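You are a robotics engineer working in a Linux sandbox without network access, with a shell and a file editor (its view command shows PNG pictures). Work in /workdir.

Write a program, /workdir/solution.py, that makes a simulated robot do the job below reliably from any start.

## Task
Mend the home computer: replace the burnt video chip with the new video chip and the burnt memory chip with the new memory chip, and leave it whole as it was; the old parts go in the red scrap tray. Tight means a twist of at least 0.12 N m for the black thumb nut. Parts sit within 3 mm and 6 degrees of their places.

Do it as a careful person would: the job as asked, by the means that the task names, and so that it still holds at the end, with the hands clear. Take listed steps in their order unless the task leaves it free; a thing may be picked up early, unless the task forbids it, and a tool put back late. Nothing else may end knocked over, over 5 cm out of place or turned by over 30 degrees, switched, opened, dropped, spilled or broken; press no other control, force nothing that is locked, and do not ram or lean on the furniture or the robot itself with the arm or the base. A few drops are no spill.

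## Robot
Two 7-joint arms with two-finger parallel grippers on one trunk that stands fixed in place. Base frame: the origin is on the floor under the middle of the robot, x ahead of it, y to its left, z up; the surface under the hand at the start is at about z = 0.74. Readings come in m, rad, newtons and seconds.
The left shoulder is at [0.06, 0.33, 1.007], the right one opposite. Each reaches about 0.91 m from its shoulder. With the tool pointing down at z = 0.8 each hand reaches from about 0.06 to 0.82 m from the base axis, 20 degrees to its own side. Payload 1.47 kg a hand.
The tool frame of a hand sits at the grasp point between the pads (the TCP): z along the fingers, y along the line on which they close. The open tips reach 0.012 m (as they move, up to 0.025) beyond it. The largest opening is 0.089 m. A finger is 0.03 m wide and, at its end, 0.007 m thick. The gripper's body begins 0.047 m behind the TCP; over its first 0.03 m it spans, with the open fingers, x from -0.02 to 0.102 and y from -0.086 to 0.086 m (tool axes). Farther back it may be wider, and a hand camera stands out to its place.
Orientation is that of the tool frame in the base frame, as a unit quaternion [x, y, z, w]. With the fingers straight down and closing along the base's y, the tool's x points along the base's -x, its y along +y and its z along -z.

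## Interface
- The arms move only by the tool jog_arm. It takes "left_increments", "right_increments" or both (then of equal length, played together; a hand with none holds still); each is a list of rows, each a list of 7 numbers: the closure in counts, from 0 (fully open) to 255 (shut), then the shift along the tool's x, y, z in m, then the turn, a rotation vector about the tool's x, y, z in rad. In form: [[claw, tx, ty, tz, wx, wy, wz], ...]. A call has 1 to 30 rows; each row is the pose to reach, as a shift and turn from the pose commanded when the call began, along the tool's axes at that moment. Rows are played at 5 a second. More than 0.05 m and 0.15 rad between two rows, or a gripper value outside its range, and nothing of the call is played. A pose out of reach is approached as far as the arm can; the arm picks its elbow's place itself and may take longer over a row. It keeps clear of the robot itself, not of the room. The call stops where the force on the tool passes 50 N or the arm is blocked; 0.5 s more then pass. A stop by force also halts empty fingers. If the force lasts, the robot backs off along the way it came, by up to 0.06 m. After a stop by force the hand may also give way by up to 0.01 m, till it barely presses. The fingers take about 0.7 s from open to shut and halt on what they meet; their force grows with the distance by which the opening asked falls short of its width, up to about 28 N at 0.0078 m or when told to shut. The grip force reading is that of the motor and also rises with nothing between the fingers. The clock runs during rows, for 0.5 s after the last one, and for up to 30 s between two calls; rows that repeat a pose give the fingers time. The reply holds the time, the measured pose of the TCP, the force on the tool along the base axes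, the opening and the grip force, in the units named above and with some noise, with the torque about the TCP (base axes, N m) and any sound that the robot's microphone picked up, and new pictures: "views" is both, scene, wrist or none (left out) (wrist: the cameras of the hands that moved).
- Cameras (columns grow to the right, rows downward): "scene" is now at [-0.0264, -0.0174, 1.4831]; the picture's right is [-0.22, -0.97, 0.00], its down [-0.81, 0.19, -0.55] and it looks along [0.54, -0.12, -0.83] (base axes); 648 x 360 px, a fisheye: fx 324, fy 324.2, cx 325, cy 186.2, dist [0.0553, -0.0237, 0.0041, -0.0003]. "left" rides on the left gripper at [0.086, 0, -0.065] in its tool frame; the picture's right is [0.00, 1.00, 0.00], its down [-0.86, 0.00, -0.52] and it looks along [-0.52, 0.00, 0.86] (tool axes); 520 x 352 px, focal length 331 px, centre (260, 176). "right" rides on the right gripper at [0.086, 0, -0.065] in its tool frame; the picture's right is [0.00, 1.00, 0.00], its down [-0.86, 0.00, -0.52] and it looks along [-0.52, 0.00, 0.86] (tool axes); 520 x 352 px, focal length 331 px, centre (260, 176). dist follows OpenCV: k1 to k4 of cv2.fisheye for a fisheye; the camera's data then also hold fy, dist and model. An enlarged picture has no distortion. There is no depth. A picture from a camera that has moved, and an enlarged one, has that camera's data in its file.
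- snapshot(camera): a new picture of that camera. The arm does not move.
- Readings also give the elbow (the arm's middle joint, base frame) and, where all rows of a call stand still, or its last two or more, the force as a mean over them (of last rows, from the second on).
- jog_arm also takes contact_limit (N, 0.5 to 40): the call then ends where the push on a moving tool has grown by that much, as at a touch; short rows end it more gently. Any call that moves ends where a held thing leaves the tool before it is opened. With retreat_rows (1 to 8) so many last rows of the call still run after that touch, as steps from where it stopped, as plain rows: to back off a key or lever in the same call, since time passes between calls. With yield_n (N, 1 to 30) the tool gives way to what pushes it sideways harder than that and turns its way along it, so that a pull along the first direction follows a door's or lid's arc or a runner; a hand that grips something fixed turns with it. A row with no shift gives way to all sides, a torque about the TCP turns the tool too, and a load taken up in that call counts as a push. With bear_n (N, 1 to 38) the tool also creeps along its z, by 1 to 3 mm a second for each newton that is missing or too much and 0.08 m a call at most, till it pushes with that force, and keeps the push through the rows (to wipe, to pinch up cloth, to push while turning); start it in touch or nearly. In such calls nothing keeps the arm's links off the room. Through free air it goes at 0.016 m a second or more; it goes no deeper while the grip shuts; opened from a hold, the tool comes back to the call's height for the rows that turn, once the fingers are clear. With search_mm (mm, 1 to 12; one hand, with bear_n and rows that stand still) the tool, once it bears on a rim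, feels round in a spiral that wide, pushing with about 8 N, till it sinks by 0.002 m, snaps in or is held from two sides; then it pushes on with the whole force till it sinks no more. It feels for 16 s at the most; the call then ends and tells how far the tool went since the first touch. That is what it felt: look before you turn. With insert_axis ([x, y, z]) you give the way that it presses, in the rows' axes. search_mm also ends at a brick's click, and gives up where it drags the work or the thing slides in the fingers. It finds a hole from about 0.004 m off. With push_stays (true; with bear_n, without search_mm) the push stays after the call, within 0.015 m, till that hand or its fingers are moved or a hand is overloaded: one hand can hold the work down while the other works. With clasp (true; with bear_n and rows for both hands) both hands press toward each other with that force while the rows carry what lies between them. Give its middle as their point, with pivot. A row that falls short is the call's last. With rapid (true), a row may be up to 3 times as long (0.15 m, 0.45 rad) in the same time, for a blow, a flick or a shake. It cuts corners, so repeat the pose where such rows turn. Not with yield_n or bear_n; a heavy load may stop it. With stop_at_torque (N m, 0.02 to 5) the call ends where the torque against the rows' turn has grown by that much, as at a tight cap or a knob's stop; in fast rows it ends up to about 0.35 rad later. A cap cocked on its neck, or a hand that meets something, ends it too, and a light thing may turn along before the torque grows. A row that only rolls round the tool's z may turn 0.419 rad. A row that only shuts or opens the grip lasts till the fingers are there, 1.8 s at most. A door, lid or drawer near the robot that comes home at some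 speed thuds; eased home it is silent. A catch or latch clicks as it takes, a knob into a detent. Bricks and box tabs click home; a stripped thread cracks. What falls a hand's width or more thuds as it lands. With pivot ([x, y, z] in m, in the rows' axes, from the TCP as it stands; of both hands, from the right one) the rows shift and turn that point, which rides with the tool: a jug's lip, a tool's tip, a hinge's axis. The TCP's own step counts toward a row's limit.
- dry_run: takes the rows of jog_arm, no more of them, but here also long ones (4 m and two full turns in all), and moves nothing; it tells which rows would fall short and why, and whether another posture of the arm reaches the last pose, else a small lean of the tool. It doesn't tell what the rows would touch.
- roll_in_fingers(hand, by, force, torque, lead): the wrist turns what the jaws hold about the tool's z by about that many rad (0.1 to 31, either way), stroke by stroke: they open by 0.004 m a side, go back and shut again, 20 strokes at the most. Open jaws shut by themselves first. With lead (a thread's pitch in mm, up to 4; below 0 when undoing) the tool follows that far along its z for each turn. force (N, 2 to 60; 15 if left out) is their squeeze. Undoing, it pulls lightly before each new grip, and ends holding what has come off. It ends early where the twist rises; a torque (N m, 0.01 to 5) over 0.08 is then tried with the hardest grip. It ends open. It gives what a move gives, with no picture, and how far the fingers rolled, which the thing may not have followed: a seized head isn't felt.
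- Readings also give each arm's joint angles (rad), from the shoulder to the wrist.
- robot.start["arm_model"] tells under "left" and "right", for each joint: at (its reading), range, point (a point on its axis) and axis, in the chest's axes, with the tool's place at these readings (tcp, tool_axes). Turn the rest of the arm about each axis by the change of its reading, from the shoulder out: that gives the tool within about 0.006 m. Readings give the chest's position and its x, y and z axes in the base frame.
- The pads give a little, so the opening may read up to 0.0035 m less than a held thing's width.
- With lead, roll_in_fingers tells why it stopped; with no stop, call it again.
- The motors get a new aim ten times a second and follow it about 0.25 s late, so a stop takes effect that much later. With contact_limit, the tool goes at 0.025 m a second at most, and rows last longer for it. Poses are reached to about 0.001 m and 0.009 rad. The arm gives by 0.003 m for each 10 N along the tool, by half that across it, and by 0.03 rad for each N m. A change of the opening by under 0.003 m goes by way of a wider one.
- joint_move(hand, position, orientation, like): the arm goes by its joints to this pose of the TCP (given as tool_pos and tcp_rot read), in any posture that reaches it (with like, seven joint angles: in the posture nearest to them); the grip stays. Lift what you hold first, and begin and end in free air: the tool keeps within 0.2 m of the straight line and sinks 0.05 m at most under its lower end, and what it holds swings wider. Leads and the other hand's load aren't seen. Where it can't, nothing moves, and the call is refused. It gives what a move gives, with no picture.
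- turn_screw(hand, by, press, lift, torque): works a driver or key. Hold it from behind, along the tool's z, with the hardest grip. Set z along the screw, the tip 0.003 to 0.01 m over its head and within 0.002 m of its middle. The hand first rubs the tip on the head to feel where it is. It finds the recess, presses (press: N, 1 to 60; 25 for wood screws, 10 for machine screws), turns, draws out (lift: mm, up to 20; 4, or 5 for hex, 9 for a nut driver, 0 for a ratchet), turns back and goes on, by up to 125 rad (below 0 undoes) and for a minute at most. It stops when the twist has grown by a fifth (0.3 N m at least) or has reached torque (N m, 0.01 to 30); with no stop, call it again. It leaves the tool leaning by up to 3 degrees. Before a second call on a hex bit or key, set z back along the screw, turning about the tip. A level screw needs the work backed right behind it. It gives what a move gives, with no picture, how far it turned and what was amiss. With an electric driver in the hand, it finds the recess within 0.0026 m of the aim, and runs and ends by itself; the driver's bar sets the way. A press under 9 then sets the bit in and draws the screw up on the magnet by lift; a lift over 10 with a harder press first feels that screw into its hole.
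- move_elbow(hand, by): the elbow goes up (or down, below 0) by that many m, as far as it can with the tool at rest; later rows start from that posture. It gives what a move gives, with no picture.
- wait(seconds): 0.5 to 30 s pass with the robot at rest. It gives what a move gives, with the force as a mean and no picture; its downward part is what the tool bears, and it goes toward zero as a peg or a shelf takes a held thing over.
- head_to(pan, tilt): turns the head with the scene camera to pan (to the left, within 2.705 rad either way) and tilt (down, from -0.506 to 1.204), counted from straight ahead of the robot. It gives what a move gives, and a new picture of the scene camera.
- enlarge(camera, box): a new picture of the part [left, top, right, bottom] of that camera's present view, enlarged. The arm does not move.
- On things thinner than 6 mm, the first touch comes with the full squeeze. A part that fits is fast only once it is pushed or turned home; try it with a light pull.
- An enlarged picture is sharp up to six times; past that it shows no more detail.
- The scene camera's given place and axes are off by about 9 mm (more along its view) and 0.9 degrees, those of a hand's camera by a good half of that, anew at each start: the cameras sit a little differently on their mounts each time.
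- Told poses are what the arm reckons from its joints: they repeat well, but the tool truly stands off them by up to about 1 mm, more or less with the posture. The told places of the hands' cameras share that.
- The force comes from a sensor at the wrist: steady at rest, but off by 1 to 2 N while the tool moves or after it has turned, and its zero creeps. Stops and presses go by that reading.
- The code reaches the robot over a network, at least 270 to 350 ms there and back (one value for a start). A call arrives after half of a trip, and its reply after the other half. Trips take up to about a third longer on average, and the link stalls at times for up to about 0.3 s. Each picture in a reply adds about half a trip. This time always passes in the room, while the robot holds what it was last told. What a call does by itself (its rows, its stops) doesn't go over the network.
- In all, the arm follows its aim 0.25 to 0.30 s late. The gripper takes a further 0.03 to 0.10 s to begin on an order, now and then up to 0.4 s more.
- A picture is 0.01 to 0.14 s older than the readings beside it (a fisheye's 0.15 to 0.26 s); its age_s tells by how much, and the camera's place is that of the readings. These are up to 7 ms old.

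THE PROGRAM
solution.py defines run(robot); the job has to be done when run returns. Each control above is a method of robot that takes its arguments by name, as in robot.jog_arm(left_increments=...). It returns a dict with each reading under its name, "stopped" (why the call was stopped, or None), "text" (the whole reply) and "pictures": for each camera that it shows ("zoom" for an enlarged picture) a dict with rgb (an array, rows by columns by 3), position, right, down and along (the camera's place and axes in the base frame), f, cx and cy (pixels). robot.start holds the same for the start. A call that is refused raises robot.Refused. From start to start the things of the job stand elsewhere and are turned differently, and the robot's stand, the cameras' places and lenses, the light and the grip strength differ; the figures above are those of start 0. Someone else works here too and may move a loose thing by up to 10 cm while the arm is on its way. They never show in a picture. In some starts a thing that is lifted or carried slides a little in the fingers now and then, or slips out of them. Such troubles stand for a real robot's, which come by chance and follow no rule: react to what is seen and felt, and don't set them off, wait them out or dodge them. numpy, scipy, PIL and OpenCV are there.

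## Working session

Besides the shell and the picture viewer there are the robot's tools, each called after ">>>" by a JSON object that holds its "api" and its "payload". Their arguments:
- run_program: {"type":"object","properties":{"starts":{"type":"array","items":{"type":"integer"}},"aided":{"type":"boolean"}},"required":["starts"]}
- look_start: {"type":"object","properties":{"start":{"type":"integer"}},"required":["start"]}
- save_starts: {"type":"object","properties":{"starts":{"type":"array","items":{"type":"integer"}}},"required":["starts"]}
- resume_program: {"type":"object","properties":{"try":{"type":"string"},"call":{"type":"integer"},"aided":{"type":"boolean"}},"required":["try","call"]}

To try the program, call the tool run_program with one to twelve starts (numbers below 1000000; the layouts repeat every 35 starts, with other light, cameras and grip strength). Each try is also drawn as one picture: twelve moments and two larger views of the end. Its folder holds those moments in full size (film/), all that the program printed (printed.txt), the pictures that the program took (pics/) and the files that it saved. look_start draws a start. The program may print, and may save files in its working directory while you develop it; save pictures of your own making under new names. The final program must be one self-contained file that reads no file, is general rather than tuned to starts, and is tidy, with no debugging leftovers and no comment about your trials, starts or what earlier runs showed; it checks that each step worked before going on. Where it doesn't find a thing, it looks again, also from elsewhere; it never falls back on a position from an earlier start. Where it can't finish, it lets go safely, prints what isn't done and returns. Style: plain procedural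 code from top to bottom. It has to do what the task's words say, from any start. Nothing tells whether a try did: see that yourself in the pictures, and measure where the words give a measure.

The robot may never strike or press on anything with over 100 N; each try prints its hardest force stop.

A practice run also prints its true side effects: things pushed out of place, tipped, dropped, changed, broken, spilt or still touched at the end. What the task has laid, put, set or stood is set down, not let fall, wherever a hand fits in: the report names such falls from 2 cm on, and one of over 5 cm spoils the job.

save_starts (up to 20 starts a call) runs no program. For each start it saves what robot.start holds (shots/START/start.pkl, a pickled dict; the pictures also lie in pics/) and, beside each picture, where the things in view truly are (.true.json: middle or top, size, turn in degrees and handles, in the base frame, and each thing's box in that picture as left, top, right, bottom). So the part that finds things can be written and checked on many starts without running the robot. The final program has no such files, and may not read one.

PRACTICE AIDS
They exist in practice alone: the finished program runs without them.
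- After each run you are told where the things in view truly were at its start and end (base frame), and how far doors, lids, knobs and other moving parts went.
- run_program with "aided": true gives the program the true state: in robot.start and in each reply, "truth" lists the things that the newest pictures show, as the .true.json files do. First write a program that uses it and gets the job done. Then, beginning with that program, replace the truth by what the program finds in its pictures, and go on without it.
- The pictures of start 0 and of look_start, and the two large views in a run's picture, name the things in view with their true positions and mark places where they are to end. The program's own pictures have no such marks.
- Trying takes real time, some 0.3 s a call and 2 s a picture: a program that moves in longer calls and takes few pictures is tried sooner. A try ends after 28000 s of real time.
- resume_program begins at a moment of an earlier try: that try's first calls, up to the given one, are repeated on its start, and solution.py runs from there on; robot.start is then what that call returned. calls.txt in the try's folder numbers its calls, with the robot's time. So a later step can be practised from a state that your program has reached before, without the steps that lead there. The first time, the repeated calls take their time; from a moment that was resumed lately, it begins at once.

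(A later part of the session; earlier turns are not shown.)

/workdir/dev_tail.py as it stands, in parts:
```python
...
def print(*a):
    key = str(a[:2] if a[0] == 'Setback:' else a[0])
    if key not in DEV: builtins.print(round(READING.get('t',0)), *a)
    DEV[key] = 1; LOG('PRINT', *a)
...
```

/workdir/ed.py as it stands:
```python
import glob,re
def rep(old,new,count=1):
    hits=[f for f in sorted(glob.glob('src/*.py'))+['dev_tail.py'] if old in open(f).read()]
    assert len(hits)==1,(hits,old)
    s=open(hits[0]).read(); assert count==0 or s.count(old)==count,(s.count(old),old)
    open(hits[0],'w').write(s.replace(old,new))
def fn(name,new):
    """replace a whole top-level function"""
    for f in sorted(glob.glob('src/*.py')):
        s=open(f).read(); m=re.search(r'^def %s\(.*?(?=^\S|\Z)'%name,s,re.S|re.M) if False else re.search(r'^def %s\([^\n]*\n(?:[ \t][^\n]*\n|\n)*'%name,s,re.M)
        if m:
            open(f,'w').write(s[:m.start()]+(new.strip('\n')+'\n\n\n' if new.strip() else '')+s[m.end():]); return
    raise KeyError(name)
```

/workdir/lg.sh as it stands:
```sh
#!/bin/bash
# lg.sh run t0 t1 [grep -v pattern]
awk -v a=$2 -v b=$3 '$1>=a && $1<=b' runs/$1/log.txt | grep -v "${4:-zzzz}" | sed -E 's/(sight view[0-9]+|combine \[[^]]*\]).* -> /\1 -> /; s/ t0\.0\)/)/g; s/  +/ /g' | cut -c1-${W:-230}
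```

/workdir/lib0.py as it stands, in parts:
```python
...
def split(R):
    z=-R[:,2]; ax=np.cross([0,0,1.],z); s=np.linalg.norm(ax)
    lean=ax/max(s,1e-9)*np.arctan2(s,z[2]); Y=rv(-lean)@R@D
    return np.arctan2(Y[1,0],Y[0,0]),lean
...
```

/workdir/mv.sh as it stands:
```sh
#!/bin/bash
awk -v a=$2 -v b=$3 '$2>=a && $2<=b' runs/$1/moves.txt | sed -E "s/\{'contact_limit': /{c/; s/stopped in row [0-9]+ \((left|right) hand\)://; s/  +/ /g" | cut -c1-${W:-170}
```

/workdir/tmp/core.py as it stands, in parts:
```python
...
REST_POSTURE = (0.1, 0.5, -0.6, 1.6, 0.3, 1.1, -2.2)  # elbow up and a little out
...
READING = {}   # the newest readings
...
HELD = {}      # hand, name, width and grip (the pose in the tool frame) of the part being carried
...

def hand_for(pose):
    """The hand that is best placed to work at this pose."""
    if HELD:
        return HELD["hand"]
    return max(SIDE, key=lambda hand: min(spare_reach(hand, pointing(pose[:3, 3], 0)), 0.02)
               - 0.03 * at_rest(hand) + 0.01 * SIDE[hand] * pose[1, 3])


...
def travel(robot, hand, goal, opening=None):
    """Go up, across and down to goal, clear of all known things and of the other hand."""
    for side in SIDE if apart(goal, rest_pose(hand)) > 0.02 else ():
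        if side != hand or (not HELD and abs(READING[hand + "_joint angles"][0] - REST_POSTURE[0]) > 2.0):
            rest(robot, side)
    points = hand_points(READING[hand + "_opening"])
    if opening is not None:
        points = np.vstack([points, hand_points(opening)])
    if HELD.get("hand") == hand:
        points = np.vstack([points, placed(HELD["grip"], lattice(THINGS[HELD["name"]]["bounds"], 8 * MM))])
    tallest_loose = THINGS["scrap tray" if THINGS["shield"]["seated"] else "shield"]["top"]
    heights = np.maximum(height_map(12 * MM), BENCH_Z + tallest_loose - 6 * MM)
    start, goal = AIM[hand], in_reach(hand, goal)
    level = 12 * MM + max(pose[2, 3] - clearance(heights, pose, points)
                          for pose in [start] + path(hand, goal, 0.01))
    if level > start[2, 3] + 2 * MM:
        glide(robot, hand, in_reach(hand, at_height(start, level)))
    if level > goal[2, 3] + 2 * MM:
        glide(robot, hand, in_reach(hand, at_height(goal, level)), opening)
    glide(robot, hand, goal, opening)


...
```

```bash
cd /workdir && cat src/d_finding.py
```

```text
# ---------------------------------------------------------------- finding things

ALL_ROUND = np.arange(-180, 180, 15) * DEG
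SIDES_TO_LOOK_FROM = itertools.cycle(np.array([0, 60, 15, 75, 30]) * DEG)
SURVEYS = []  # the head's view of the bench at the start, and once the shield is off


def hidden_by(view, names):
    """The pixels that those of the named things take up whose place is sure."""
    return paint([project(view, placed(THINGS[name]["pose"], corners_of(THINGS[name]["shapes"])))
                  for name in names if THINGS[name]["sure"]], view["clear"].shape) > 0


def look(robot, hand, name=None, pose=None, margin=0.0):
    """A picture from a hand at rest; with a name, enlarged round that thing at pose.

    The nuts are all alike, so in the picture of one the others are left out.
    """
    check = note(robot.wait(seconds=0.5))
    if HELD:
        check_hold(robot, check, tool_of(hand))
    if name is None:
        return view_from(robot.snapshot(camera=hand)["pictures"][hand], hand)
    whole = FIRST_VIEW[hand]
    pose = whole["tool"] @ between(tool_of(hand), pose)
    pixels = project(whole, placed(pose, THINGS[name]["bounds"]))
    size = np.array(whole["clear"].shape[::-1])
    share = min(((np.ptp(pixels, axis=0) + 2 * margin * pixels_per_metre(whole, pose)) / size).max(), 1)
    corner = np.clip((pixels.min(axis=0) + pixels.max(axis=0) - share * size) / 2, 0, (1 - share) * size)
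    window = [int(value) for value in (*corner, *(corner + share * size))]
    view = view_from(robot.enlarge(camera=hand, box=window)["pictures"]["zoom"], hand)
    if name in STUDS:
        view["clear"] &= ~hidden_by(view, [other for other in STUDS if other != name])
    return view


def survey(robot):
    """With the arms out of the way, the head's view of the bench, then of its two halves."""
    for hand in SIDE:
        rest(robot, hand)
    note(robot.head_to(pan=0.0, tilt=0.9))
    note(robot.wait(seconds=0.5))
    return [view_from(robot.enlarge(camera="scene", box=window)["pictures"]["zoom"], "scene")
            for window in ([165, 26, 485, 346], [150, 90, 350, 290], [300, 90, 500, 290])]


def stances(name, pose):
    """The pose, then the other ways in which the thing may lie at that place."""
    shapes = THINGS[name]["shapes"]
    corners, poses = corners_of(shapes), [pose]
    for tilt in THINGS[name]["tilts"]:
        other = frame(middle_of(shapes, pose), np.array(tilt) * DEG) @ frame(-middle_of(shapes, frame()))
        if abs(other[2, :3] - pose[2, :3]).max() > 0.1:
            sag = placed(pose, corners)[:, 2].min() - placed(other, corners)[:, 2].min()
            poses.append(moved(other, UP * sag))
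    return poses


def seen_at(view, pixel, z):
    """The point at height z that the view shows at this pixel."""
    eye = eye_of(view)
    ray = eye[:3, :3] @ np.append((pixel - view["centre"]) / view["f"], 1)
    return eye[:3, 3] + ray * (z - eye[2, 3]) / ray[2]


def aimed_at(view):
    """The place on the bench that the view is centred on."""
    return frame(seen_at(view, np.array(view["clear"].shape[::-1]) / 2, BENCH_Z))


def explained(view, name, pose):
    """Whether what the view shows at pose is known to be a different part."""
    others = [middle_of(thing["shapes"], thing["pose"]) for other, thing in THINGS.items()
              if other not in (name, "shield") and "seat" in thing and thing["sure"]]
    others += [placed(THINGS["computer"]["pose"], np.array([x, y, 18]) * MM) for x, y, _, _ in OTHER_CHIPS]
    gaps = project(view, np.array(others)) - project(view, middle_of(THINGS[name]["shapes"], pose))
    return np.linalg.norm(gaps, axis=1).min() < 0.011 * pixels_per_metre(view, pose)


def worth_a_look(poses):
    """Those of the poses that lie in the open round the computer, and not where an earlier one does."""
    kept = []
    for pose in poses:
        if (apart(pose, THINGS["computer"]["pose"]) < WORK_RADIUS
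                and clearance(BENCH["heights"], frame(pose[:3, 3]), [UP * 0.01]) > 0
                and all(apart(pose, other) > 0.025 for other in kept)):
            kept.append(pose)
    return kept


def candidates(views, name, tumbled):
    """Poses at which the views show something like the thing, best first."""
    shapes, found = THINGS[name]["shapes"], []
    for view in views:
        middle = aimed_at(view)
        reach = min(0.6 * view["clear"].shape[1] / pixels_per_metre(view, middle), 0.42)
        spots = [entry for stance in (stances(name, middle) if tumbled else [middle])
                 for entry in spot(view, shapes, stance, reach, np.pi, 6)]
        if tumbled and name.endswith("chip"):
            spots += [(0.5 + score, pose)
                      for score, pose in spot_pins(view, shapes, middle[:3, 3] + UP * 0.012, 0.7 * reach)]
        found += [(score, pose) for score, pose in spots if score > 0.4 and not explained(view, name, pose)]
    return worth_a_look(pose for _, pose in sorted(found, key=first, reverse=True))


def changes(view, name):
    """Places at which the head sees something new that is no other part, nearest the thing first."""
    before = SURVEYS[0 if THINGS["shield"]["seated"] else -1]
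    changed = np.linalg.norm(tones(view["rgb"]) - tones(before["rgb"]), axis=2) > 0.15
    known = hidden_by(view, [other for other in THINGS if "seat" in THINGS[other] and other not in (name, "shield")])
    changed = np.uint8(changed) & ~cv2.dilate(np.uint8(known), np.ones((7, 7)))
    _, _, stats, centres = cv2.connectedComponentsWithStats(cv2.erode(changed, np.ones((2, 2))))
    poses = []
    for centre in centres[1:][stats[1:, cv2.CC_STAT_AREA] > 12]:
        ray = (seen_at(view, centre, BENCH_Z + height) for height in np.arange(57, 0, -4) * MM)
        place = next(place for place in ray if place[2] < ground_at(place, name) + 8 * MM)
        poses.append(frame(place - UP * 5 * MM))
    last = THINGS["computer" if THINGS[name]["pose"] is None else name]["pose"]
    return worth_a_look(sorted(poses, key=lambda pose: apart(pose, last)))


def map_bench(view):
    """Map the wide even patches round the computer: there is nothing lying on those.

    Well beside or behind the computer, any wide patch that isn't one of them is taken to stand high.
    """
    offsets = BENCH["places"] - THINGS["computer"]["pose"][:3, 3]
    ground, valid = from_above(view, frame(MAP_MIDDLE), MAP_REACH, MAP_CELL)
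    ground = cv2.GaussianBlur(ground, (0, 0), 1.0)
    step = np.sqrt((np.array(np.gradient(ground, axis=(0, 1))) ** 2).sum(axis=(0, 3)))
    even = cv2.erode(np.uint8((step < 0.025) & valid), np.ones((5, 5)))
    _, patches, stats, _ = cv2.connectedComponentsWithStats(even, connectivity=4)
    near = set(patches[np.linalg.norm(offsets, axis=2) < CLUTTER_ASIDE]) - {0}
    wide = [patch for patch in near if stats[patch, cv2.CC_STAT_AREA] * MAP_CELL ** 2 > 0.03]
    BENCH["bare"] = np.uint8(np.isin(patches, wide))
    clutter = cv2.morphologyEx(valid & ~BENCH["bare"], cv2.MORPH_OPEN, np.ones((17, 17)))
    BENCH["heights"] = np.float32(BENCH_Z + clutter * np.maximum(
        CLUTTER_HEIGHT * (abs(offsets[..., 1]) > CLUTTER_ASIDE), SHEET_SLOPE * (offsets[..., 0] - SHEET_BEHIND)))


def hover(robot, hand, name, pose, yaw, back=0.0):
    """Bring the hand's camera over a thing, as near as the things round it allow."""
    place = pose[:3, 3] + UP * (THINGS[name]["top"] + 0.055)
    place[0] = min(place[0], FARTHEST_LOOKOUT) - back
    goal = in_reach(hand, pointing(place, yaw))
    opening = None if HELD else FULL_OPENING
    room = clearance(height_map(12 * MM), goal, hand_points(opening or 0.0))
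    travel(robot, hand, moved(goal, UP * max(0.02 - room, 0)), opening)


def best_stance(views, name, pose):
    """The pose, or a way of lying round the same middle that fits the views better."""
    shapes = THINGS[name]["shapes"]
    score = np.mean([quality(view, shapes, pose) for view in views])
    middle = frame(middle_of(shapes, pose), UP * yaw_of(pose))
    for tilt, turn in itertools.product(THINGS[name]["tilts"], ALL_ROUND[::2]):
        if score < BEYOND_DOUBT:
            trial = middle @ frame(turn=UP * turn) @ frame(turn=np.array(tilt) * DEG)
            trial = refine(views, shapes, trial @ frame(-middle_of(shapes, frame())), FREE)
            rival = np.mean([quality(view, shapes, trial) for view in views])
            score, pose = max((score, pose), (rival, trial), key=first)
    return score, pose


def examine(robot, name, guess, sure=False):
    """Measure a thing near guess with a hand's camera; None if it isn't there.

    One view will do for a thing that is still where it surely was; else two are combined.
    """
    hand, shapes, enough = hand_for(guess), THINGS[name]["shapes"], THINGS[name]["enough"]
    views, poses, turn = [], [], 0.0 if sure else next(SIDES_TO_LOOK_FROM)
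    for back in (0.0, 0.03):
        hover(robot, hand, name, guess, usual_yaw(hand) + SIDE[hand] * turn, back)
        view = look(robot, hand, name, guess, 0.03)
        if views:
            pose = sight(view, shapes, [guess], 0.02, 15 * DEG)
        else:
            pose = sight(view, shapes, stances(name, guess), 0.03, np.pi)
        score = quality(view, shapes, pose)
        if sure and not views:
            still = refine([view], shapes, guess, FLAT)
            if quality(view, shapes, still) > max(enough, score - 0.05):
                return still
        if score < enough - 0.2:
            return None
        views.append(view)
        poses.append(pose)
        guess, turn = pose, turn + 60 * DEG
    score, pose = best_stance(views, name, combine(views, shapes, poses, guess, FREE))
    alike = [sum(likeness(view, kind, pose) for view in views) for kind in (shapes, *THINGS[name]["rivals"])]
    if score < enough or np.argmax(alike) > 0 or (name.endswith("chip") and tilt_of(pose) > 65 * DEG):
        return None
    pose = levelled(pose, 6 * DEG if THINGS[name]["tilts"] else np.pi)
    gap = clearance(height_map(0, name), pose, corners_of(shapes))
    if abs(gap) < 3 * MM and tilt_of(pose) < DEG and not THINGS[name].get("seated"):
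        pose = refine(views, shapes, moved(pose, -UP * gap), FLAT)
    return pose


def examine_pins(robot, name, guess):
    """Measure an overturned chip near guess from three sides; None if it isn't there."""
    hand, shapes, views = hand_for(guess), THINGS[name]["shapes"], []
    for turn in np.array([0, 65, 130]) * DEG:
        hover(robot, hand, name, guess, usual_yaw(hand) + SIDE[hand] * turn)
        views.append(look(robot, hand, name, guess, 0.04))
    spots = sorted(spot_pins(views[0], shapes, middle_of(shapes, guess), 0.03), key=first, reverse=True)
    spots = [pose for _, pose in spots if not explained(views[0], name, pose)]
    score, pose = max((combine_pins(views, shapes, pose) for pose in spots[:3]), key=first, default=(0, None))
    if score < 0.25:
        return None
    flat = overturned(shapes, middle_of(shapes, pose), yaw_of(pose))[3]
    gap = clearance(height_map(0, name), flat, lattice(THINGS[name]["bounds"] * [1, 0.5, 1], 4 * MM))
    return moved(flat, -UP * gap) if abs(gap) < 2.5 * MM and angle_between(flat, pose) < 16 * DEG else pose


def places_to_look(robot, name):
    """Places at which to look for a thing: where it was, then from ever wider searches."""
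    last, computer = THINGS[name]["pose"], THINGS["computer"]["pose"]
    stations = [] if last is None else [last]
    yield from stations
    if not HELD:
        views = survey(robot)
        yield from changes(views[0], name)[:10] + candidates(views[1:], name, False)[:2]
        stations += [computer @ frame((x, y, 0)) for x, y in (
            (0, 0.12), (0, -0.05), (-0.17, 0.14), (-0.17, -0.12), (0.15, 0.12), (0.15, -0.1))]
    for station in stations:
        hand, height = hand_for(station), 0.08 if HELD else 0.15
        goal = pointing(at_height(station, BENCH_Z + height)[:3, 3], usual_yaw(hand))
        travel(robot, hand, goal, None if HELD else FULL_OPENING)
        yield from candidates([look(robot, hand)], name, True)[:2]


def locate(robot, name):
    """Measure where a thing is now, searching for it if it isn't where it was.

    The ends of the heat sink look alike, so it is taken to have turned the shorter way.
    """
    thing = THINGS[name]
    for count, guess in enumerate(places_to_look(robot, name)):
        pose = examine(robot, name, guess, thing["sure"] and not count)
        if pose is None and name.endswith("chip"):
            pose = examine_pins(robot, name, guess)
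        if pose is not None:
            if name == "heat sink" and pose[:3, 0] @ thing["pose"][:3, 0] < 0:
                pose = pose @ frame(turn=UP * np.pi)
            thing.update(pose=pose, sure=True)
            return pose
    thing["sure"] = False
    raise Setback(f"the {name} is nowhere to be seen")


def feel_height(robot, hand, computer):
    """Touch the shield's top to learn at what height this hand truly is."""
    above = placed(computer, np.array([-48 * SIDE[hand], 0, SHIELD_TOP + 30]) * MM)
    travel(robot, hand, pointing(above + UP * tip_reach(0), usual_yaw(hand)), 0.0)
    for _ in range(3):
        touched = feel_down(robot, hand, 0.04, 4)
        tips = placed(tool_of(hand), np.vstack(finger_blocks(0)))[:, 2].min()
        error = BENCH_Z + SHIELD_TOP * MM - tips
        if touched and abs(error) < 8 * MM:
            BIAS[hand][2] += error
            AIM[hand] = moved(AIM[hand], UP * error)
            return
    raise Setback(f"the {hand} hand did not feel the shield")


def calibrate(robot, hand):
    """Find how the hand's camera sits on its mount from views of the shut computer.

    Gives the computer's pose as this hand reckons it.
    """
    shapes, computer = shut_computer_shapes(), THINGS["computer"]["pose"]
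    views, poses = [], []
    for x, y, height, turn in ((0, 0, 130, 0), (-35, -35, 100, -30), (30, 35, 100, 0), (-20, 30, 120, 75),
                               (-20, -10, 110, 150), (-30, 10, 140, 120), (0, -20, 140, 40), (-10, 20, 150, -15)):
        place = computer[:3, 3] + np.array([x, y * SIDE[hand], height]) * MM
        travel(robot, hand, pointing(place, usual_yaw(hand) + SIDE[hand] * turn * DEG), FULL_OPENING)
        view = look(robot, hand)
        by_slots = sight(view, shifted(shield_shapes(), 0, 0, 12), [computer], 0.05, 15 * DEG)
        pose = sight(view, shapes, [by_slots, computer], 0.05, 15 * DEG)
        if support(view, shapes, pose) < 0.75:
            continue
        if not views:
            computer = THINGS["computer"]["pose"] = at_height(levelled(pose), BENCH_Z)
            before = BIAS[hand].copy()
            feel_height(robot, hand, computer)
            view["told"] = moved(view["told"], BIAS[hand] - before)
        views.append(view)
        poses.append(pose)
        if len(views) >= 5:
            agreed = combine(views, shapes, poses, computer, FLAT, hand)
            if sum(support(view, shapes, agreed) > 0.7 for view in views) >= 5:
                return agreed
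            LENS[hand] = np.zeros(7)
    raise Setback(f"the {hand} hand does not see the computer well")


def place_computer(pose):
    """Enter the computer at this pose, with its parts in their seats."""
    THINGS["computer"].update(pose=pose, sure=True)
    for name, thing in THINGS.items():
        if "seat" in thing and not name.startswith("new"):
            thing.update(pose=seat_of(name), sure=True, seated=True)


def get_bearings(robot):
    """Find the computer, bring all cameras into agreement on it, and spot the loose things."""
    views, shapes = survey(robot), shut_computer_shapes()
    score, seen = spot(views[0], shapes, aimed_at(views[0]), 0.4, np.pi, 1)[0]
    if score < 0.3:
        raise Setback("the computer is nowhere to be seen")
    place_computer(seen)
    main = hand_for(seen)
    other = next(hand for hand in SIDE if hand != main)
    reckoned = calibrate(robot, other)
    place_computer(reckoned)
    place_computer(calibrate(robot, main))
    computer = THINGS["computer"]["pose"]
    BIAS[other] += (computer - reckoned)[:3, 3]
    AIM[other] = moved(AIM[other], (computer - reckoned)[:3, 3])
    BIAS["scene"] += (computer - seen)[:3, 3]
    for view in views:
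        view["told"] = moved(view["told"], (computer - seen)[:3, 3])
    map_bench(views[0])
    SURVEYS.append(views[0])
    for name, thing in THINGS.items():
        if thing["pose"] is None:
            thing["pose"] = next(iter(candidates(views[1:], name, False)), None)
```

```bash
cd /workdir && ls runs | grep '^032' ; for r in $(ls runs | grep '^032'); do echo == $r; cat runs/$r/printed.txt | cut -c1-150; done
```

```text
032_start102
032_start70
032_start71
032_start72
032_start73
032_start75
032_start76
032_start78
032_start81
032_start86
032_start89
032_start99
== 032_start102
372 Setback: the near nut slipped out of the fingers
427 Setback: the shield slipped out of the fingers
607 Setback: the burnt video chip slipped out of the fingers
682 Setback: the new video chip slipped out of the fingers
789 Setback: the heat sink slipped out of the fingers
944 Setback: the new memory chip slipped out of the fingers
1384 Setback: the shield needs a better grip
1996 Not done: fit the shield
== 032_start70
381 Setback: the near nut slipped out of the fingers
522 Setback: the shield slipped out of the fingers
585 Setback: the heat sink slipped out of the fingers
755 Setback: the new video chip slipped out of the fingers
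1006 Setback: the left arm did not get to its goal
1233 Not done: fit the new video chip
== 032_start71
425 Setback: the heat sink slipped out of the fingers
544 Setback: the burnt video chip slipped out of the fingers
723 Setback: the new video chip slipped out of the fingers
1006 Setback: the new video chip needs a better grip
1250 Setback: the clock board slipped out of the fingers
1385 Setback: the new memory chip slipped out of the fingers
1604 Setback: the shield needs a better grip
1612 Setback: the shield slipped out of the fingers
2214 Not done: fit the shield
== 032_start72
298 Setback: the far right nut slipped out of the fingers
559 Setback: the near nut slipped out of the fingers
636 Setback: the shield slipped out of the fingers
978 Setback: the new video chip slipped out of the fingers
1114 Setback: the burnt memory chip slipped out of the fingers
1302 Setback: the new memory chip slipped out of the fingers
1834 Both chips are replaced and the computer is shut again.
== 032_start73
573 Setback: the new video chip slipped out of the fingers
654 Setback: the left arm did not get to its goal
1023 Setback: the clock board slipped out of the fingers
1150 Setback: the new memory chip slipped out of the fingers
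1660 Both chips are replaced and the computer is shut again.
== 032_start75
196 Setback: the far left nut slipped out of the fingers
405 Setback: the near nut slipped out of the fingers
490 Setback: the heat sink slipped out of the fingers
797 Setback: the heat sink is nowhere to be seen
818 Setback: no grip reaches the heat sink
921 Setback: the burnt video chip slipped out of the fingers
1133 Setback: the new video chip slipped out of the fingers
1544 Setback: the heat sink needs a better grip
1622 Setback: the left arm did not get to its goal
1680 Not done: fit the heat sink
== 032_start76
417 Setback: the heat sink slipped out of the fingers
652 Setback: the new video chip slipped out of the fingers
927 Setback: the new memory chip slipped out of the fingers
1289 Setback: the far right nut slipped out of the fingers
1575 Setback: the near nut slipped out of the fingers
1700 Both chips are replaced and the computer is shut again.
== 032_start78
470 Setback: the burnt video chip slipped out of the fingers
587 Setback: the new video chip slipped out of the fingers
692 Setback: the heat sink slipped out of the fingers
864 Setback: the new memory chip slipped out of the fingers
1147 Setback: the new memory chip needs a better grip
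1870 Both chips are replaced and the computer is shut again.
== 032_start81
293 Setback: the far right nut slipped out of the fingers
412 Setback: the near nut slipped out of the fingers
512 Setback: the heat sink slipped out of the fingers
711 Setback: the new video chip slipped out of the fingers
762 Setback: the fingers met something on their way to the new video chip
1559 Setback: the new video chip needs a better grip
1583 Not done: fit the new video chip
== 032_start86
384 Setback: the near nut slipped out of the fingers
471 Setback: no grip reaches the near nut
674 Setback: the near nut is nowhere to be seen
1544 Setback: the new video chip slipped out of the fingers
1705 Setback: the clock board slipped out of the fingers
1784 Setback: the burnt memory chip slipped out of the fingers
2055 Setback: the new memory chip slipped out of the fingers
2176 Setback: the clock board needs a better grip
2238 Setback: the shield slipped out of the fingers
2658 Both chips are replaced and the computer is shut again.
== 032_start89
451 Setback: the burnt video chip slipped out of the fingers
738 Setback: the new video chip slipped out of the fingers
1462 Setback: the new video chip needs a better grip
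2574 Not done: fit the new video chip
== 032_start99
424 Setback: the heat sink slipped out of the fingers
549 Setback: the new video chip slipped out of the fingers
738 Setback: the new memory chip slipped out of the fingers
869 Setback: the left arm did not get to its goal
1316 Not done: fit the new memory chip
```

```bash
cd /workdir && cat > tmp/jstat.py <<'E'
import glob,re,sys,numpy as np
for pat in sys.argv[1:]:
  for d in sorted(glob.glob('runs/%s*'%pat)):
    try: L=open(d+'/moves.txt').read().splitlines()
    except: continue
    J=[];T=[]
    for l in L:
        m=re.search(r' j ((?:-?\d\.\d ?){7})',l)
        if m: J.append([float(x) for x in m.group(1).split()]);T.append(float(l.split()[1]))
    J=np.array(J);T=np.array(T)
    fl=T[J[:,5]<0]
    print(d[5:], 'min',J.min(0)[:6],'max',J.max(0)[:6], 'flipped', len(fl), (fl[0],fl[-1]) if len(fl) else '')
E
python3 tmp/jstat.py 031 032
```

```text
031_start151 min [-0.4 -0.6 -1.9  0.6 -0.6  0.5] max [1.8 1.3 0.5 2.2 0.9 1.4] flipped 0 
031_start154 min [ 0.1 -0.1 -1.1  0.6 -0.1  0.6] max [1.4 1.3 0.1 2.5 1.  1.4] flipped 0 
031_start156 min [-0.5 -0.6 -2.   0.6 -0.5  0.6] max [1.8 1.3 0.6 2.2 1.  1.5] flipped 0 
031_start157 min [ 0.1 -0.6 -1.9  0.7 -0.6  0.5] max [1.7 1.2 0.2 2.5 1.  1.4] flipped 0 
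031_start159 min [-0.6 -0.7 -1.8  0.5 -0.7  0.3] max [1.7 1.5 0.7 2.4 1.  1.5] flipped 0 
031_start161 min [-0.3 -0.7 -2.1  0.6 -0.7  0.6] max [1.8 1.3 0.4 2.4 1.  1.4] flipped 0 
031_start163 min [-0.1  0.  -1.   0.6 -0.1  0.5] max [1.4 1.3 0.1 2.5 0.9 1.4] flipped 0 
031_start164 min [-0.  -0.6 -1.9  0.6 -0.6  0.5] max [1.8 1.3 0.2 2.6 0.8 1.4] flipped 0 
031_start165 min [ 0.  -0.6 -2.1  0.6 -0.6  0.5] max [1.8 1.2 0.1 2.5 0.9 1.4] flipped 0 
031_start169 min [ 0.  -0.5 -2.1  0.6 -0.5  0.6] max [1.8 1.3 0.1 2.4 0.9 1.4] flipped 0 
031_start172 min [-0.4 -0.6 -2.   0.6 -0.5  0.5] max [1.8 1.3 0.4 2.5 1.  1.4] flipped 0 
031_start173 min [ 0.1  0.3 -1.3  0.6  0.1  0.5] max [ 2.   1.6 -0.2  2.2  1.2  1.5] flipped 0 
032_start102 min [-0.3 -0.6 -2.   0.6 -0.9  0.1] max [1.8 1.4 0.2 2.7 1.2 1.9] flipped 0 
032_start70 min [-1.3 -0.5 -2.1  0.4 -2.8 -1.7] max [1.8 1.4 1.1 2.6 1.4 1.5] flipped 175 (np.float64(498.8), np.float64(1227.4))
032_start71 min [ 0.  -0.2 -1.2  0.5 -1.6  0.1] max [2.  1.4 0.6 2.6 1.3 1.4] flipped 0 
032_start72 min [-1.4 -0.3 -1.2  0.5 -0.5  0.5] max [2.  1.4 1.2 2.7 1.1 1.5] flipped 0 
032_start73 min [-0.8 -0.5 -2.   0.4 -0.7 -1.5] max [1.8 1.4 1.3 2.7 2.9 1.4] flipped 50 (np.float64(647.6), np.float64(913.9))
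032_start75 min [-1.3 -0.9 -2.   0.3 -1.3 -1.7] max [1.9 1.4 1.5 2.8 2.8 1.6] flipped 63 (np.float64(1417.5), np.float64(1674.9))
032_start76 min [-0.1 -0.6 -2.   0.6 -0.6 -0.1] max [1.9 1.6 0.2 2.7 1.1 1.3] flipped 2 (np.float64(1429.5), np.float64(1430.9))
032_start78 min [-0.6 -0.  -1.7  0.5 -3.  -1.1] max [2.1 1.4 0.9 2.5 1.3 1.5] flipped 23 (np.float64(1138.7), np.float64(1299.5))
032_start81 min [-1.5 -0.6 -1.9  0.5 -2.5 -0.7] max [2.3 1.4 1.5 2.5 1.2 1.7] flipped 34 (np.float64(757.7), np.float64(1491.6))
032_start86 min [-1.4 -0.4 -2.2  0.5 -0.5  0.4] max [1.9 1.5 1.2 2.3 1.  1.5] flipped 0 
032_start89 min [-1.5 -0.5 -2.   0.5 -2.7 -1.1] max [1.8 1.7 1.5 2.5 1.5 1.7] flipped 38 (np.float64(1088.8), np.float64(2496.6))
032_start99 min [-0.7 -0.5 -2.1  0.3 -0.4 -1.7] max [1.9 1.4 1.5 2.4 2.8 1.5] flipped 134 (np.float64(793.1), np.float64(1310.5))
```

```bash
cd /workdir && W=200 ./lg.sh 032_start99 735 960 "sight\|combine" | head -70; W=200 ./mv.sh 032_start99 785 875
```

```text
 737.6 PRINT Setback: the new memory chip slipped out of the fingers
 737.6 >>> fit new memory chip call 391 real 759
 746.8 examine new memory chip (579.8 123.2 754.8 y-89.8) False -> None T[[579 114 762] y-147.0 t177 z[0.757, 0.768]] cpu3.3
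 762.4 examine_pins new memory chip (579.8 123.2 754.8 y-89.8) -> (579.3 114.0 763.8 y32.6) T[[579 114 762] y-147.0 t177 z[0.757, 0.768]] cpu11.0
 762.4 plan_proper_grip new memory chip -> None 
 762.4 plan_any_grip new memory chip [..] -> [left (570.6 127.6 778.1 y-57.4 t-60.0) 0.0360] 
 786.4 take new memory chip [..] -> None (-4.3 -0.2 21.3 y-89.9 t60.1) op 0.0356 cpu15.8
 786.4 plan_free_place -> (456.1 -68.3 767.7 y-179.9 t-29.3) 
 803.8 set_down (456.1 -68.3 767.7 y-179.9 t-29.3) -> None 
 822.1 examine new memory chip (469.8 -68.0 748.1 y-90.2 t90.8) False -> None T[[472 -67 748] y91.0 t90 z[0.74, 0.756]] cpu4.1
 849.9 examine_pins new memory chip (469.8 -68.0 748.1 y-90.2 t90.8) -> (466.8 -68.5 751.4 y90.3 t105.7) T[[472 -67 748] y91.0 t90 z[0.74, 0.756]] cpu11.4
 849.9 plan_proper_grip new memory chip -> None 
 849.9 plan_any_grip new memory chip [..] -> [left (474.0 -69.1 771.6 y1.3 t-30.0) 0.0360] 
 864.1 !! 444 left hand out of reach, approached as far as the arm can: row 1 (row 1: the arm is stretched; short by 0.001 m and 0.087 rad)
 865.1 !! 445 left hand out of reach, approached as far as the arm can: row 1 (row 1: the arm is stretched; short by 0.001 m and 0.087 rad)
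 866.2 !! 446 left hand out of reach, approached as far as the arm can: row 1 (row 1: the arm is stretched; short by 0.001 m and 0.087 rad)
 867.2 !! 447 left hand out of reach, approached as far as the arm can: row 1 (row 1: the arm is stretched; short by 0.001 m and 0.087 rad)
 868.2 !! 448 left hand out of reach, approached as far as the arm can: row 1 (row 1: the arm is stretched; short by 0.001 m and 0.087 rad)
 869.3 PRINT Setback: the left arm did not get to its goal
 869.3 >>> fit new memory chip call 448 real 955
 892.9 examine new memory chip (466.8 -68.5 751.4 y90.3 t105.7) True -> None T[[472 -67 748] y91.0 t90 z[0.74, 0.756]] cpu3.4
 921.9 examine_pins new memory chip (466.8 -68.5 751.4 y90.3 t105.7) -> (467.2 -68.8 751.5 y90.6 t101.6) T[[472 -67 748] y91.0 t90 z[0.74, 0.756]] cpu11.2
 921.9 plan_proper_grip new memory chip -> None 
 921.9 plan_any_grip new memory chip [(0.0 21.5 1.4 y-90.0 t104.3)] -> [left (474.5 -69.2 772.1 y1.4 t-30.0) 0.0360] 
 935.9 !! 472 left hand out of reach, approached as far as the arm can: row 2 (row 2: joint 6 at its end (1 is at the shoulder); short by 0.004 m and 0.14 rad)
 937.3 !! 473 left hand out of reach, approached as far as the arm can: row 1 (row 1: joint 6 at its end (1 is at the shoulder); short by 0.001 m and 0.087 rad)
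 938.3 !! 474 left hand out of reach, approached as far as the arm can: row 1 (row 1: joint 6 at its end (1 is at the shoulder); short by 0.002 m and 0.087 rad)
 939.3 !! 475 left hand out of reach, approached as far as the arm can: row 1 (row 1: joint 6 at its end (1 is at the shoulder); short by 0.002 m and 0.087 rad)
 940.4 !! 476 left hand out of reach, approached as far as the arm can: row 1 (row 1: joint 6 at its end (1 is at the shoulder); short by 0.002 m and 0.087 rad)
 941.4 PRINT Setback: the left arm did not get to its goal
 941.4 >>> fit new memory chip call 476 real 1053
413 786.4 l 1 255 {c20} (570.6 127.0 794.1 y-57.1 t-60.1) F [-0.1, 0.1, 0.1] Mz 0.0 op 0.0356 28.3 j 0.7 0.5 -0.5 2.3 2.1 1.0 -2.6 
414 788.2 l 2 255 (570.8 127.7 836.2 y-57.1 t-60.1) F [-0.1, 0.1, -0.2] Mz 0.01 op 0.0356 27.9 j 0.7 0.4 -0.5 2.3 2.0 0.9 -2.5 
415 793.1 l 20 255 (505.0 15.4 836.8 y73.9 t-37.1) F [-0.3, 0.3, 0.1] Mz -0.01 op 0.0356 28.0 j 0.7 0.3 0.0 2.1 2.2 -0.1 -0.2 
416 797.0 l 15 255 (455.7 -68.4 836.8 y-180.0 t-29.2) F [-0.1, -0.5, 0.3] Mz 0.03 op 0.0356 28.0 j 1.2 0.7 -0.2 1.5 2.7 -0.7 1.3 
417 798.0 l 1 255 (455.7 -68.3 823.2 y179.9 t-29.2) F [0.0, -0.1, 0.3] Mz -0.01 op 0.0356 27.8 j 1.2 0.7 -0.2 1.5 2.7 -0.7 1.3 
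418 801.5 l 3 255 {c3.5} (455.7 -67.7 768.2 y179.9 t-29.1) F [-0.6, 0.0, 0.8] Mz 0.02 op 0.0356 27.8 j 1.2 0.8 -0.2 1.5 2.7 -0.6 1.4 TOUCH
419 802.7 l 1 118 (455.8 -67.7 768.2 y179.9 t-29.1) F [0.1, -0.2, 0.0] Mz 0.02 op 0.0475 0.0 j 1.2 0.8 -0.2 1.5 2.7 -0.6 1.4 
420 803.8 l 1 118 (455.1 -68.1 798.1 y179.9 t-29.1) F [0.3, 0.0, -0.1] Mz 0.0 op 0.0475 0.0 j 1.2 0.8 -0.2 1.5 2.7 -0.7 1.4 
421 804.9 l 1 118 (455.7 -67.7 828.6 y179.9 t-29.1) F [0.0, -0.2, -0.6] Mz 0.03 op 0.0475 0.1 j 1.1 0.7 -0.2 1.5 2.7 -0.7 1.4 
422 809.7 l 20 0 (465.8 -68.2 828.0 y40.9 t-8.2) F [0.0, 0.3, -0.2] Mz 0.01 op 0.0887 0.1 j 0.5 1.0 0.7 1.0 2.4 -1.2 -1.2 
423 812.3 l 8 0 (469.3 -68.4 828.9 y-15.2 t-0.3) F [0.4, -0.1, -0.5] Mz 0.02 op 0.0887 0.0 j 0.6 1.3 0.9 0.4 2.2 -1.5 -2.4 
424 813.8 l 1 0 (469.6 -67.9 812.0 y-15.1 t-0.2) F [0.8, -0.2, -0.5] Mz 0.03 op 0.0887 0.0 j 0.6 1.3 0.9 0.6 2.3 -1.5 -2.4 
427 819.8 l 8 0 (421.0 -61.2 806.7 y45.1 t-0.1) F [0.2, -0.1, -0.5] Mz 0.02 op 0.0887 0.0 j 0.5 1.0 0.7 1.1 2.5 -1.2 -1.1 
428 820.8 l 1 0 (421.0 -61.7 788.3 y44.9 t-0.1) F [0.6, -0.1, -0.5] Mz 0.02 op 0.0887 0.2 j 0.5 1.1 0.7 1.1 2.5 -1.2 -1.1 
431 826.1 l 1 0 (421.6 -61.8 806.8 y45.0 t-0.1) F [0.6, -0.2, -0.2] Mz 0.02 op 0.0887 0.0 j 0.5 1.0 0.8 1.1 2.5 -1.2 -1.1 
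432 831.0 l 20 0 (456.0 -66.3 810.5 y-154.3 t-0.2) F [0.0, -0.3, 0.6] Mz -0.02 op 0.0887 0.1 j 0.6 1.1 0.4 0.8 2.7 -1.3 1.4 
433 833.5 l 8 0 (469.1 -68.1 812.0 y-89.8 t-0.3) F [0.0, -0.4, -0.2] Mz -0.02 op 0.0887 0.1 j 0.7 1.3 0.3 0.4 2.8 -1.4 2.4 
436 840.2 l 20 0 (469.6 -67.9 812.0 y106.0 t-0.2) F [0.4, 0.0, -0.6] Mz 0.02 op 0.0887 0.0 j 0.6 1.4 1.0 0.5 2.2 -1.5 -0.3 
437 844.3 l 16 0 (469.7 -67.7 812.3 y-25.2 t-0.1) F [0.9, 0.2, -0.4] Mz 0.02 op 0.0887 0.1 j 0.6 1.3 1.0 0.6 2.2 -1.5 -2.5 
440 848.5 l 8 0 (470.0 -67.9 811.7 y40.0 t0.0) F [0.7, 0.4, -0.3] Mz 0.02 op 0.0887 0.1 j 0.6 1.3 0.9 0.5 2.3 -1.5 -1.4 
443 864.1 l 1 0 (469.3 -67.7 823.8 y39.9 t-0.1) F [0.6, -0.2, -0.2] Mz 0.03 op 0.0887 0.0 j 0.6 1.4 0.9 0.4 2.3 -1.5 -1.5 
444 865.1 l 9 123 (468.8 -67.6 825.2 y39.8 t-0.1) F [0.6, 0.0, -0.5] Mz 0.03 op 0.0461 0.0 j 0.6 1.3 0.9 0.5 2.2 -1.5 -1.4 left hand out of reach, approached as far as the arm can: row 1 (row 1: the a
445 866.2 l 9 123 (469.2 -67.3 824.4 y39.5 t-0.3) F [0.3, 0.0, -0.4] Mz 0.02 op 0.0461 0.0 j 0.6 1.4 0.9 0.4 2.2 -1.5 -1.5 left hand out of reach, approached as far as the arm can: row 1 (row 1: the a
446 867.2 l 9 123 (468.8 -67.6 824.6 y39.5 t-0.3) F [0.5, 0.0, -0.4] Mz 0.02 op 0.0461 0.0 j 0.6 1.4 0.9 0.4 2.2 -1.5 -1.5 left hand out of reach, approached as far as the arm can: row 1 (row 1: the a
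447 868.2 l 9 123 (468.6 -67.2 824.3 y39.0 t-0.7) F [0.5, 0.2, -0.3] Mz 0.03 op 0.0461 0.0 j 0.6 1.4 1.0 0.4 2.2 -1.5 -1.5 left hand out of reach, approached as far as the arm can: row 1 (row 1: the a
448 869.3 l 9 123 (468.7 -67.1 824.3 y39.0 t-0.7) F [0.6, 0.2, -0.4] Mz 0.02 op 0.0461 0.0 j 0.6 1.4 1.0 0.4 2.2 -1.5 -1.5 left hand out of reach, approached as far as the arm can: row 1 (row 1: the a
449 874.4 l 20 0 (467.6 -67.9 819.1 y-155.8 t-0.2) F [-0.2, -0.4, 0.5] Mz -0.01 op 0.0887 0.0 j 0.6 1.3 0.6 0.6 2.5 -1.4 1.4 
```

```bash
cd /workdir && cat > tmp/e1.py <<'E'
from ed import *
rep('''def hand_for(pose):''','''def contorted(hand):
    """Whether the shoulder has swung far round or the wrist has flipped over."""
    angles = READING[hand + "_joint angles"]
    return abs(angles[0] - REST_POSTURE[0]) > 2.0 or angles[5] < 0


def hand_for(pose):''')
rep('''(not HELD and abs(READING[hand + "_joint angles"][0] - REST_POSTURE[0]) > 2.0)''','''(not HELD and contorted(hand))''')
E
PYTHONPATH=. python3 tmp/e1.py; W=200 ./lg.sh 032_start102 415 480 "sight\|combine" | head -30; W=200 ./lg.sh 032_start102 1270 1500 "sight\|combine" | head -50
```

```text
 417.4 take shield [..] -> None (0.1 -0.1 59.2 y-179.8 t-0.3) op 0.0041 
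 417.4 plan_free_place -> (455.3 155.2 799.2 y90.0 t-0.3) 
 418.8 INDUCED shield 10 13
 427.0 PRINT Setback: the shield slipped out of the fingers
 427.0 >>> take_off shield call 163 real 502
 431.0 examine shield (559.9 36.2 740.0 y-90.2) False -> None T[[496 97 772] y-85.0 t8 z[0.74, 0.804]] cpu8.7
 448.8 changes view18 shield -> [(495.3 92.6 740.0 y0.0) (660.2 -97.4 756.0 y0.0)] 
 448.8 candidates [view19 view20] shield False -> [(504.7 100.4 740.0 y95.0)] cpu18.4
1272.1 insert -> True 
1277.3 examine clock board (630.3 -75.9 761.0 y-90.2) True -> (630.4 -75.6 761.0 y-90.2) T[[630 -76 770] y-90.0 t0 z[0.762, 0.777]] cpu3.6
1286.0 press_home clock board -> None 
1286.0 >>> fit shield call 619 real 1403
1301.3 examine shield (425.8 -304.3 740.0 y-90.1) False -> (426.3 -306.6 740.0 y-90.3) T[[ 426 -305 764] y90.0 t0 z[0.74, 0.788]] 
1301.3 plan_proper_grip shield -> [right (426.3 -306.6 799.1 y89.7 t-0.0) 0.0040] 
1315.7 take shield [..] -> None (0.0 -0.4 58.9 y179.8 t-0.0) op 0.0041 
1323.8 inspect_grip -> True (-0.1 0.2 59.3 y-179.9 t-0.1)(666.6 -82.7 776.5 y-90.6 t0.1)T[[666 -81 801] y89.0 t0 z[0.777, 0.825]] 
1352.1 inspect_grip -> True (-0.1 0.4 59.3 y-179.7 t-0.2)(665.6 -83.5 767.4 y-90.8 t0.4)T[[665 -82 792] y89.0 t1 z[0.767, 0.817]] 
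1383.7 insert -> False 
1383.7 PRINT Setback: the shield needs a better grip
1383.7 plan_free_place -> (440.1 -319.0 799.3 y90.0 t-0.2) 
1396.1 set_down (440.1 -319.0 799.3 y90.0 t-0.2) -> None 
1396.1 >>> fit shield call 695 real 1511
1399.2 examine shield (440.0 -319.5 740.0 y-90.4) True -> (440.2 -319.0 740.0 y-90.3) T[[ 440 -318 764] y90.0 t0 z[0.74, 0.788]] 
1399.2 plan_proper_grip shield -> [right (440.2 -319.0 799.1 y89.7 t-0.0) 0.0040] 
1411.1 take shield [..] -> None (-0.5 -0.7 58.1 y-179.7 t-0.2) op 0.0041 
1419.4 inspect_grip -> True (-0.8 -0.0 58.4 y-179.6 t-0.2)(665.5 -81.2 777.3 y-90.0 t0.6)T[[665 -80 802] y90.0 t0 z[0.777, 0.826]] 
1447.3 inspect_grip -> True (-1.3 0.4 58.4 y-179.6 t-0.4)(665.9 -84.1 768.4 y-90.2 t1.0)T[[665 -82 793] y90.0 t1 z[0.766, 0.82]] 
1480.4 insert -> False 
1480.4 PRINT Setback: the shield needs a better grip
1480.4 plan_free_place -> (439.9 -318.3 798.4 y90.0 t-0.4) 
1492.4 set_down (439.9 -318.3 798.4 y90.0 t-0.4) -> None 
1492.4 >>> fit shield call 766 real 1598
1495.6 examine shield (438.3 -318.1 740.0 y-90.8) True -> (438.7 -318.8 740.0 y-90.7) T[[ 438 -317 764] y90.0 t0 z[0.74, 0.788]] 
1495.6 plan_proper_grip shield -> [right (438.7 -318.8 799.1 y89.3 t-0.0) 0.0040] 
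```

```bash
cd /workdir && W=200 ./lg.sh 032_start71 1560 1800 "sight\|combine" | head -60; cat src/a_models.py | sed -n 200,281p
```

```text
1575.2 inspect_grip -> True (0.2 -0.1 60.0 y0.1 t-0.7)(665.7 65.8 767.3 y-90.2 t0.8)T[[665 67 792] y90.0 t1 z[0.766, 0.818]] 
1603.5 insert -> False 
1603.5 PRINT Setback: the shield needs a better grip
1603.5 plan_free_place -> (530.2 304.5 800.0 y-90.0 t-0.7) 
1608.0 !! 834 stopped in row 1 (left hand): the held thing left the tool; the commanded pose is now the measured one
1612.3 PRINT Setback: the shield slipped out of the fingers
1612.3 >>> fit shield call 836 real 1715
1622.0 examine shield (529.9 304.7 740.0 y-90.0) False -> (537.0 305.4 740.0 y-92.9) T[[537 307 764] y87.0 t0 z[0.74, 0.788]] cpu2.2
1622.0 plan_proper_grip shield -> [left (537.0 305.4 799.1 y-92.9) 0.0040] 
1635.6 take shield [..] -> None (0.6 -0.1 59.4 y0.2 t-0.4) op 0.0041 cpu2.2
1642.8 inspect_grip -> True (0.3 0.0 59.5 y0.1 t-0.5)(664.9 68.3 775.7 y-90.0)T[[665 69 800] y90.0 t0 z[0.775, 0.824]] 
1668.4 inspect_grip -> True (0.8 -0.1 59.9 y0.0 t-1.6)(665.1 66.3 767.7 y-89.9 t1.2)T[[665 68 793] y90.0 t1 z[0.766, 0.819]] 
1701.2 insert -> False 
1701.2 PRINT Setback: the shield needs a better grip
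1701.2 plan_free_place -> (440.4 -169.9 799.9 y-90.0 t-1.6) 
1713.1 set_down (440.4 -169.9 799.9 y-90.0 t-1.6) -> None 
1713.1 >>> fit shield call 910 real 1781
1715.5 examine shield (438.9 -168.8 740.0 y-90.2) True -> (439.0 -170.2 740.0 y-90.3) T[[ 439 -169 764] y90.0 t0 z[0.74, 0.788]] 
1715.5 plan_proper_grip shield -> [left (439.0 -170.2 799.1 y-90.3 t-0.0) 0.0040] 
1726.2 take shield [..] -> None (0.2 -0.9 59.3 y-0.0 t-0.3) op 0.0041 
1734.1 inspect_grip -> True (0.1 -0.2 59.6 y0.2 t-0.3)(664.1 68.3 775.5 y-90.5 t0.1)T[[664 69 800] y90.0 t0 z[0.776, 0.825]] 
1761.0 inspect_grip -> True (0.6 -0.2 59.9 y0.1 t-1.1)(664.7 65.8 767.3 y-90.1 t1.2)T[[665 67 792] y90.0 t1 z[0.766, 0.818]] 
1791.4 insert -> False 
1791.4 PRINT Setback: the shield needs a better grip
1791.4 plan_free_place -> (440.3 -169.5 799.9 y-90.0 t-1.1) 
        (box(-37.4, -30.6, -9.9, 9.9, 6.6, 9.4), BLACK, UNBLUE),
        (box(-26.4, -19.6, -9.9, 9.9, 6.6, 9.4), BLACK, UNBLUE),
        (disc(30, 0, 6, 9.6, 9.6), (170, 170, 175), (1.0, 0.0, 0.0)),
        (box(-9.7, 13.7, -11.7, 11.7, 6.6, 14.5), BLACK, UNBLUE)]


def tray_shapes():
    rim = np.vstack([disc(x, y, 8, 22, 22) for x in (-53.8, 53.8) for y in (-36.3, 36.3)])
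    return [(np.vstack([rim, rim * [1, 1, 0]]), RED, REDDER),
            (box(-57, 57, -39, 39, TRAY_FLOOR, TRAY_FLOOR), RED, None)]


def computer_shapes():
    shapes = [(box(-98, 168, -14, 14, 0, 3), None, None),
              (box(-88, 158, -82, 82, 0, 18), (160, 170, 155), None),
              (box(-78, 148, -76, 76, 12, 12), GREEN, None),
              (box(112, 144, 26, 68, 12, 30), TIN, None)]
    for (x, y), half in ((VIDEO_SOCKET, 27.5), (MEMORY_SOCKET, 20)):
        shapes.append((box(x - half, x + half, y - 9.7, y + 9.7, 12, 14.8), BLACK, None))
    shapes += [(box(x - 2.5, x + 2.5, -46, -24, 12, 26), BLACK, None) for x in (-44, 32)]
    for x, y, length, colour in OTHER_CHIPS:
        shapes += shifted(chip_shapes(length, colour), x, y, 13)
    return shapes + [(disc(x, y, 4, 12, 55), (80, 85, 30), None) for x, y in STUDS.values()]


def shut_computer_shapes():
    nuts = [shape for x, y in STUDS.values() for shape in shifted(nut_shapes(), x, y, SHIELD_TOP)]
    return computer_shapes() + shifted(shield_shapes(), 0, 0, 12) + nuts


def add_thing(name, shapes):
    """Enter a thing; its pose is None till it is seen, and is sure once it is measured.

    tilts are the ways in which it may lie, rivals the things that it may be mistaken
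    for, and enough is the quality of a fit at which it counts as recognised.
    """
    points = corners_of(shapes) / MM
    (x0, y0, _), (x1, y1, top) = points.min(axis=0), points.max(axis=0)
    THINGS[name] = {"shapes": shapes, "bounds": box(x0, x1, y0, y1, 0, top), "top": top * MM,
                    "radius": np.linalg.norm(points[:, :2], axis=1).max() * MM,
                    "tilts": (), "rivals": (), "enough": 0.63, "pose": None, "sure": False}


def add_part(name, shapes, hold, tips, seat, entry):
    """Enter a part of the computer.

    hold is the box that the fingers take to fit it, with their tips that many mm above
    the foot. seat is its place in the computer; entry is how far above that it starts to go in.
    """
    add_thing(name, shapes)
    THINGS[name].update(hold=box(*hold), tips=tips * MM, seat=frame(np.array(seat) * MM),
                        entry=entry * MM, seated=False)


def list_things():
    THINGS.clear()
    add_thing("computer", computer_shapes())
    add_thing("scrap tray", tray_shapes())
    add_thing("chip pad", [(box(-35.5, 35.5, -37.5, 37.5, 0, 8), PINK, REDDER)])
    for name, stud in STUDS.items():
        add_part(name, nut_shapes(), (-10, 10, -10, 10, 0, 16), 3, (*stud, SHIELD_TOP), 11.6)
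        THINGS[name].update(tilts=[(angle, 0, 0) for angle in (0, 180, 90, 56)], enough=0.55)
    add_part("shield", shield_shapes(), (-20, 20, -2, 2, 31, 49), 34.5, (0, 0, 12), 13)
    add_part("heat sink", sink_shapes(), (-19, 19, -11, 11, 0, 18), 7, (*VIDEO_SOCKET, 18), 4.8)
    add_part("clock board", clock_shapes(), (-10, 14, -12, 12, 6.6, 15), 8, (*MEMORY_SOCKET, 21), 4.8)
    THINGS["shield"]["tilts"] = [(0, 0, 0), (15, 0, 0), (-15, 0, 0), (0, 15, 0), (0, -15, 0)]
    THINGS["heat sink"]["tilts"] = PROPPED + [(180, 0, 0), (90, 0, 0), (-90, 0, 0), (0, 90, 0)]
    THINGS["clock board"]["tilts"] = PROPPED + [(180, 0, 0), (110, 0, 0), (-110, 0, 0)]
    for kind, length, colour, socket in (("video", 51, YELLOW, VIDEO_SOCKET),
                                         ("memory", 36, SKY, MEMORY_SOCKET)):
        for state in ("burnt", "new"):
            add_part(f"{state} {kind} chip", chip_shapes(length, colour, state == "burnt"),
                     (-length / 2, length / 2, -8, 8, 0, 9), 3.6, (*socket, 13), 4.5)
            rivals = [chip_shapes(length, other) for other in (WHITE, LIME, PINK)]
            rivals.append(chip_shapes(length, colour, state != "burnt"))
            THINGS[f"{state} {kind} chip"].update(tilts=PROPPED, rivals=rivals)


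def seat_of(name):
    return THINGS["computer"]["pose"] @ THINGS[name]["seat"]
```

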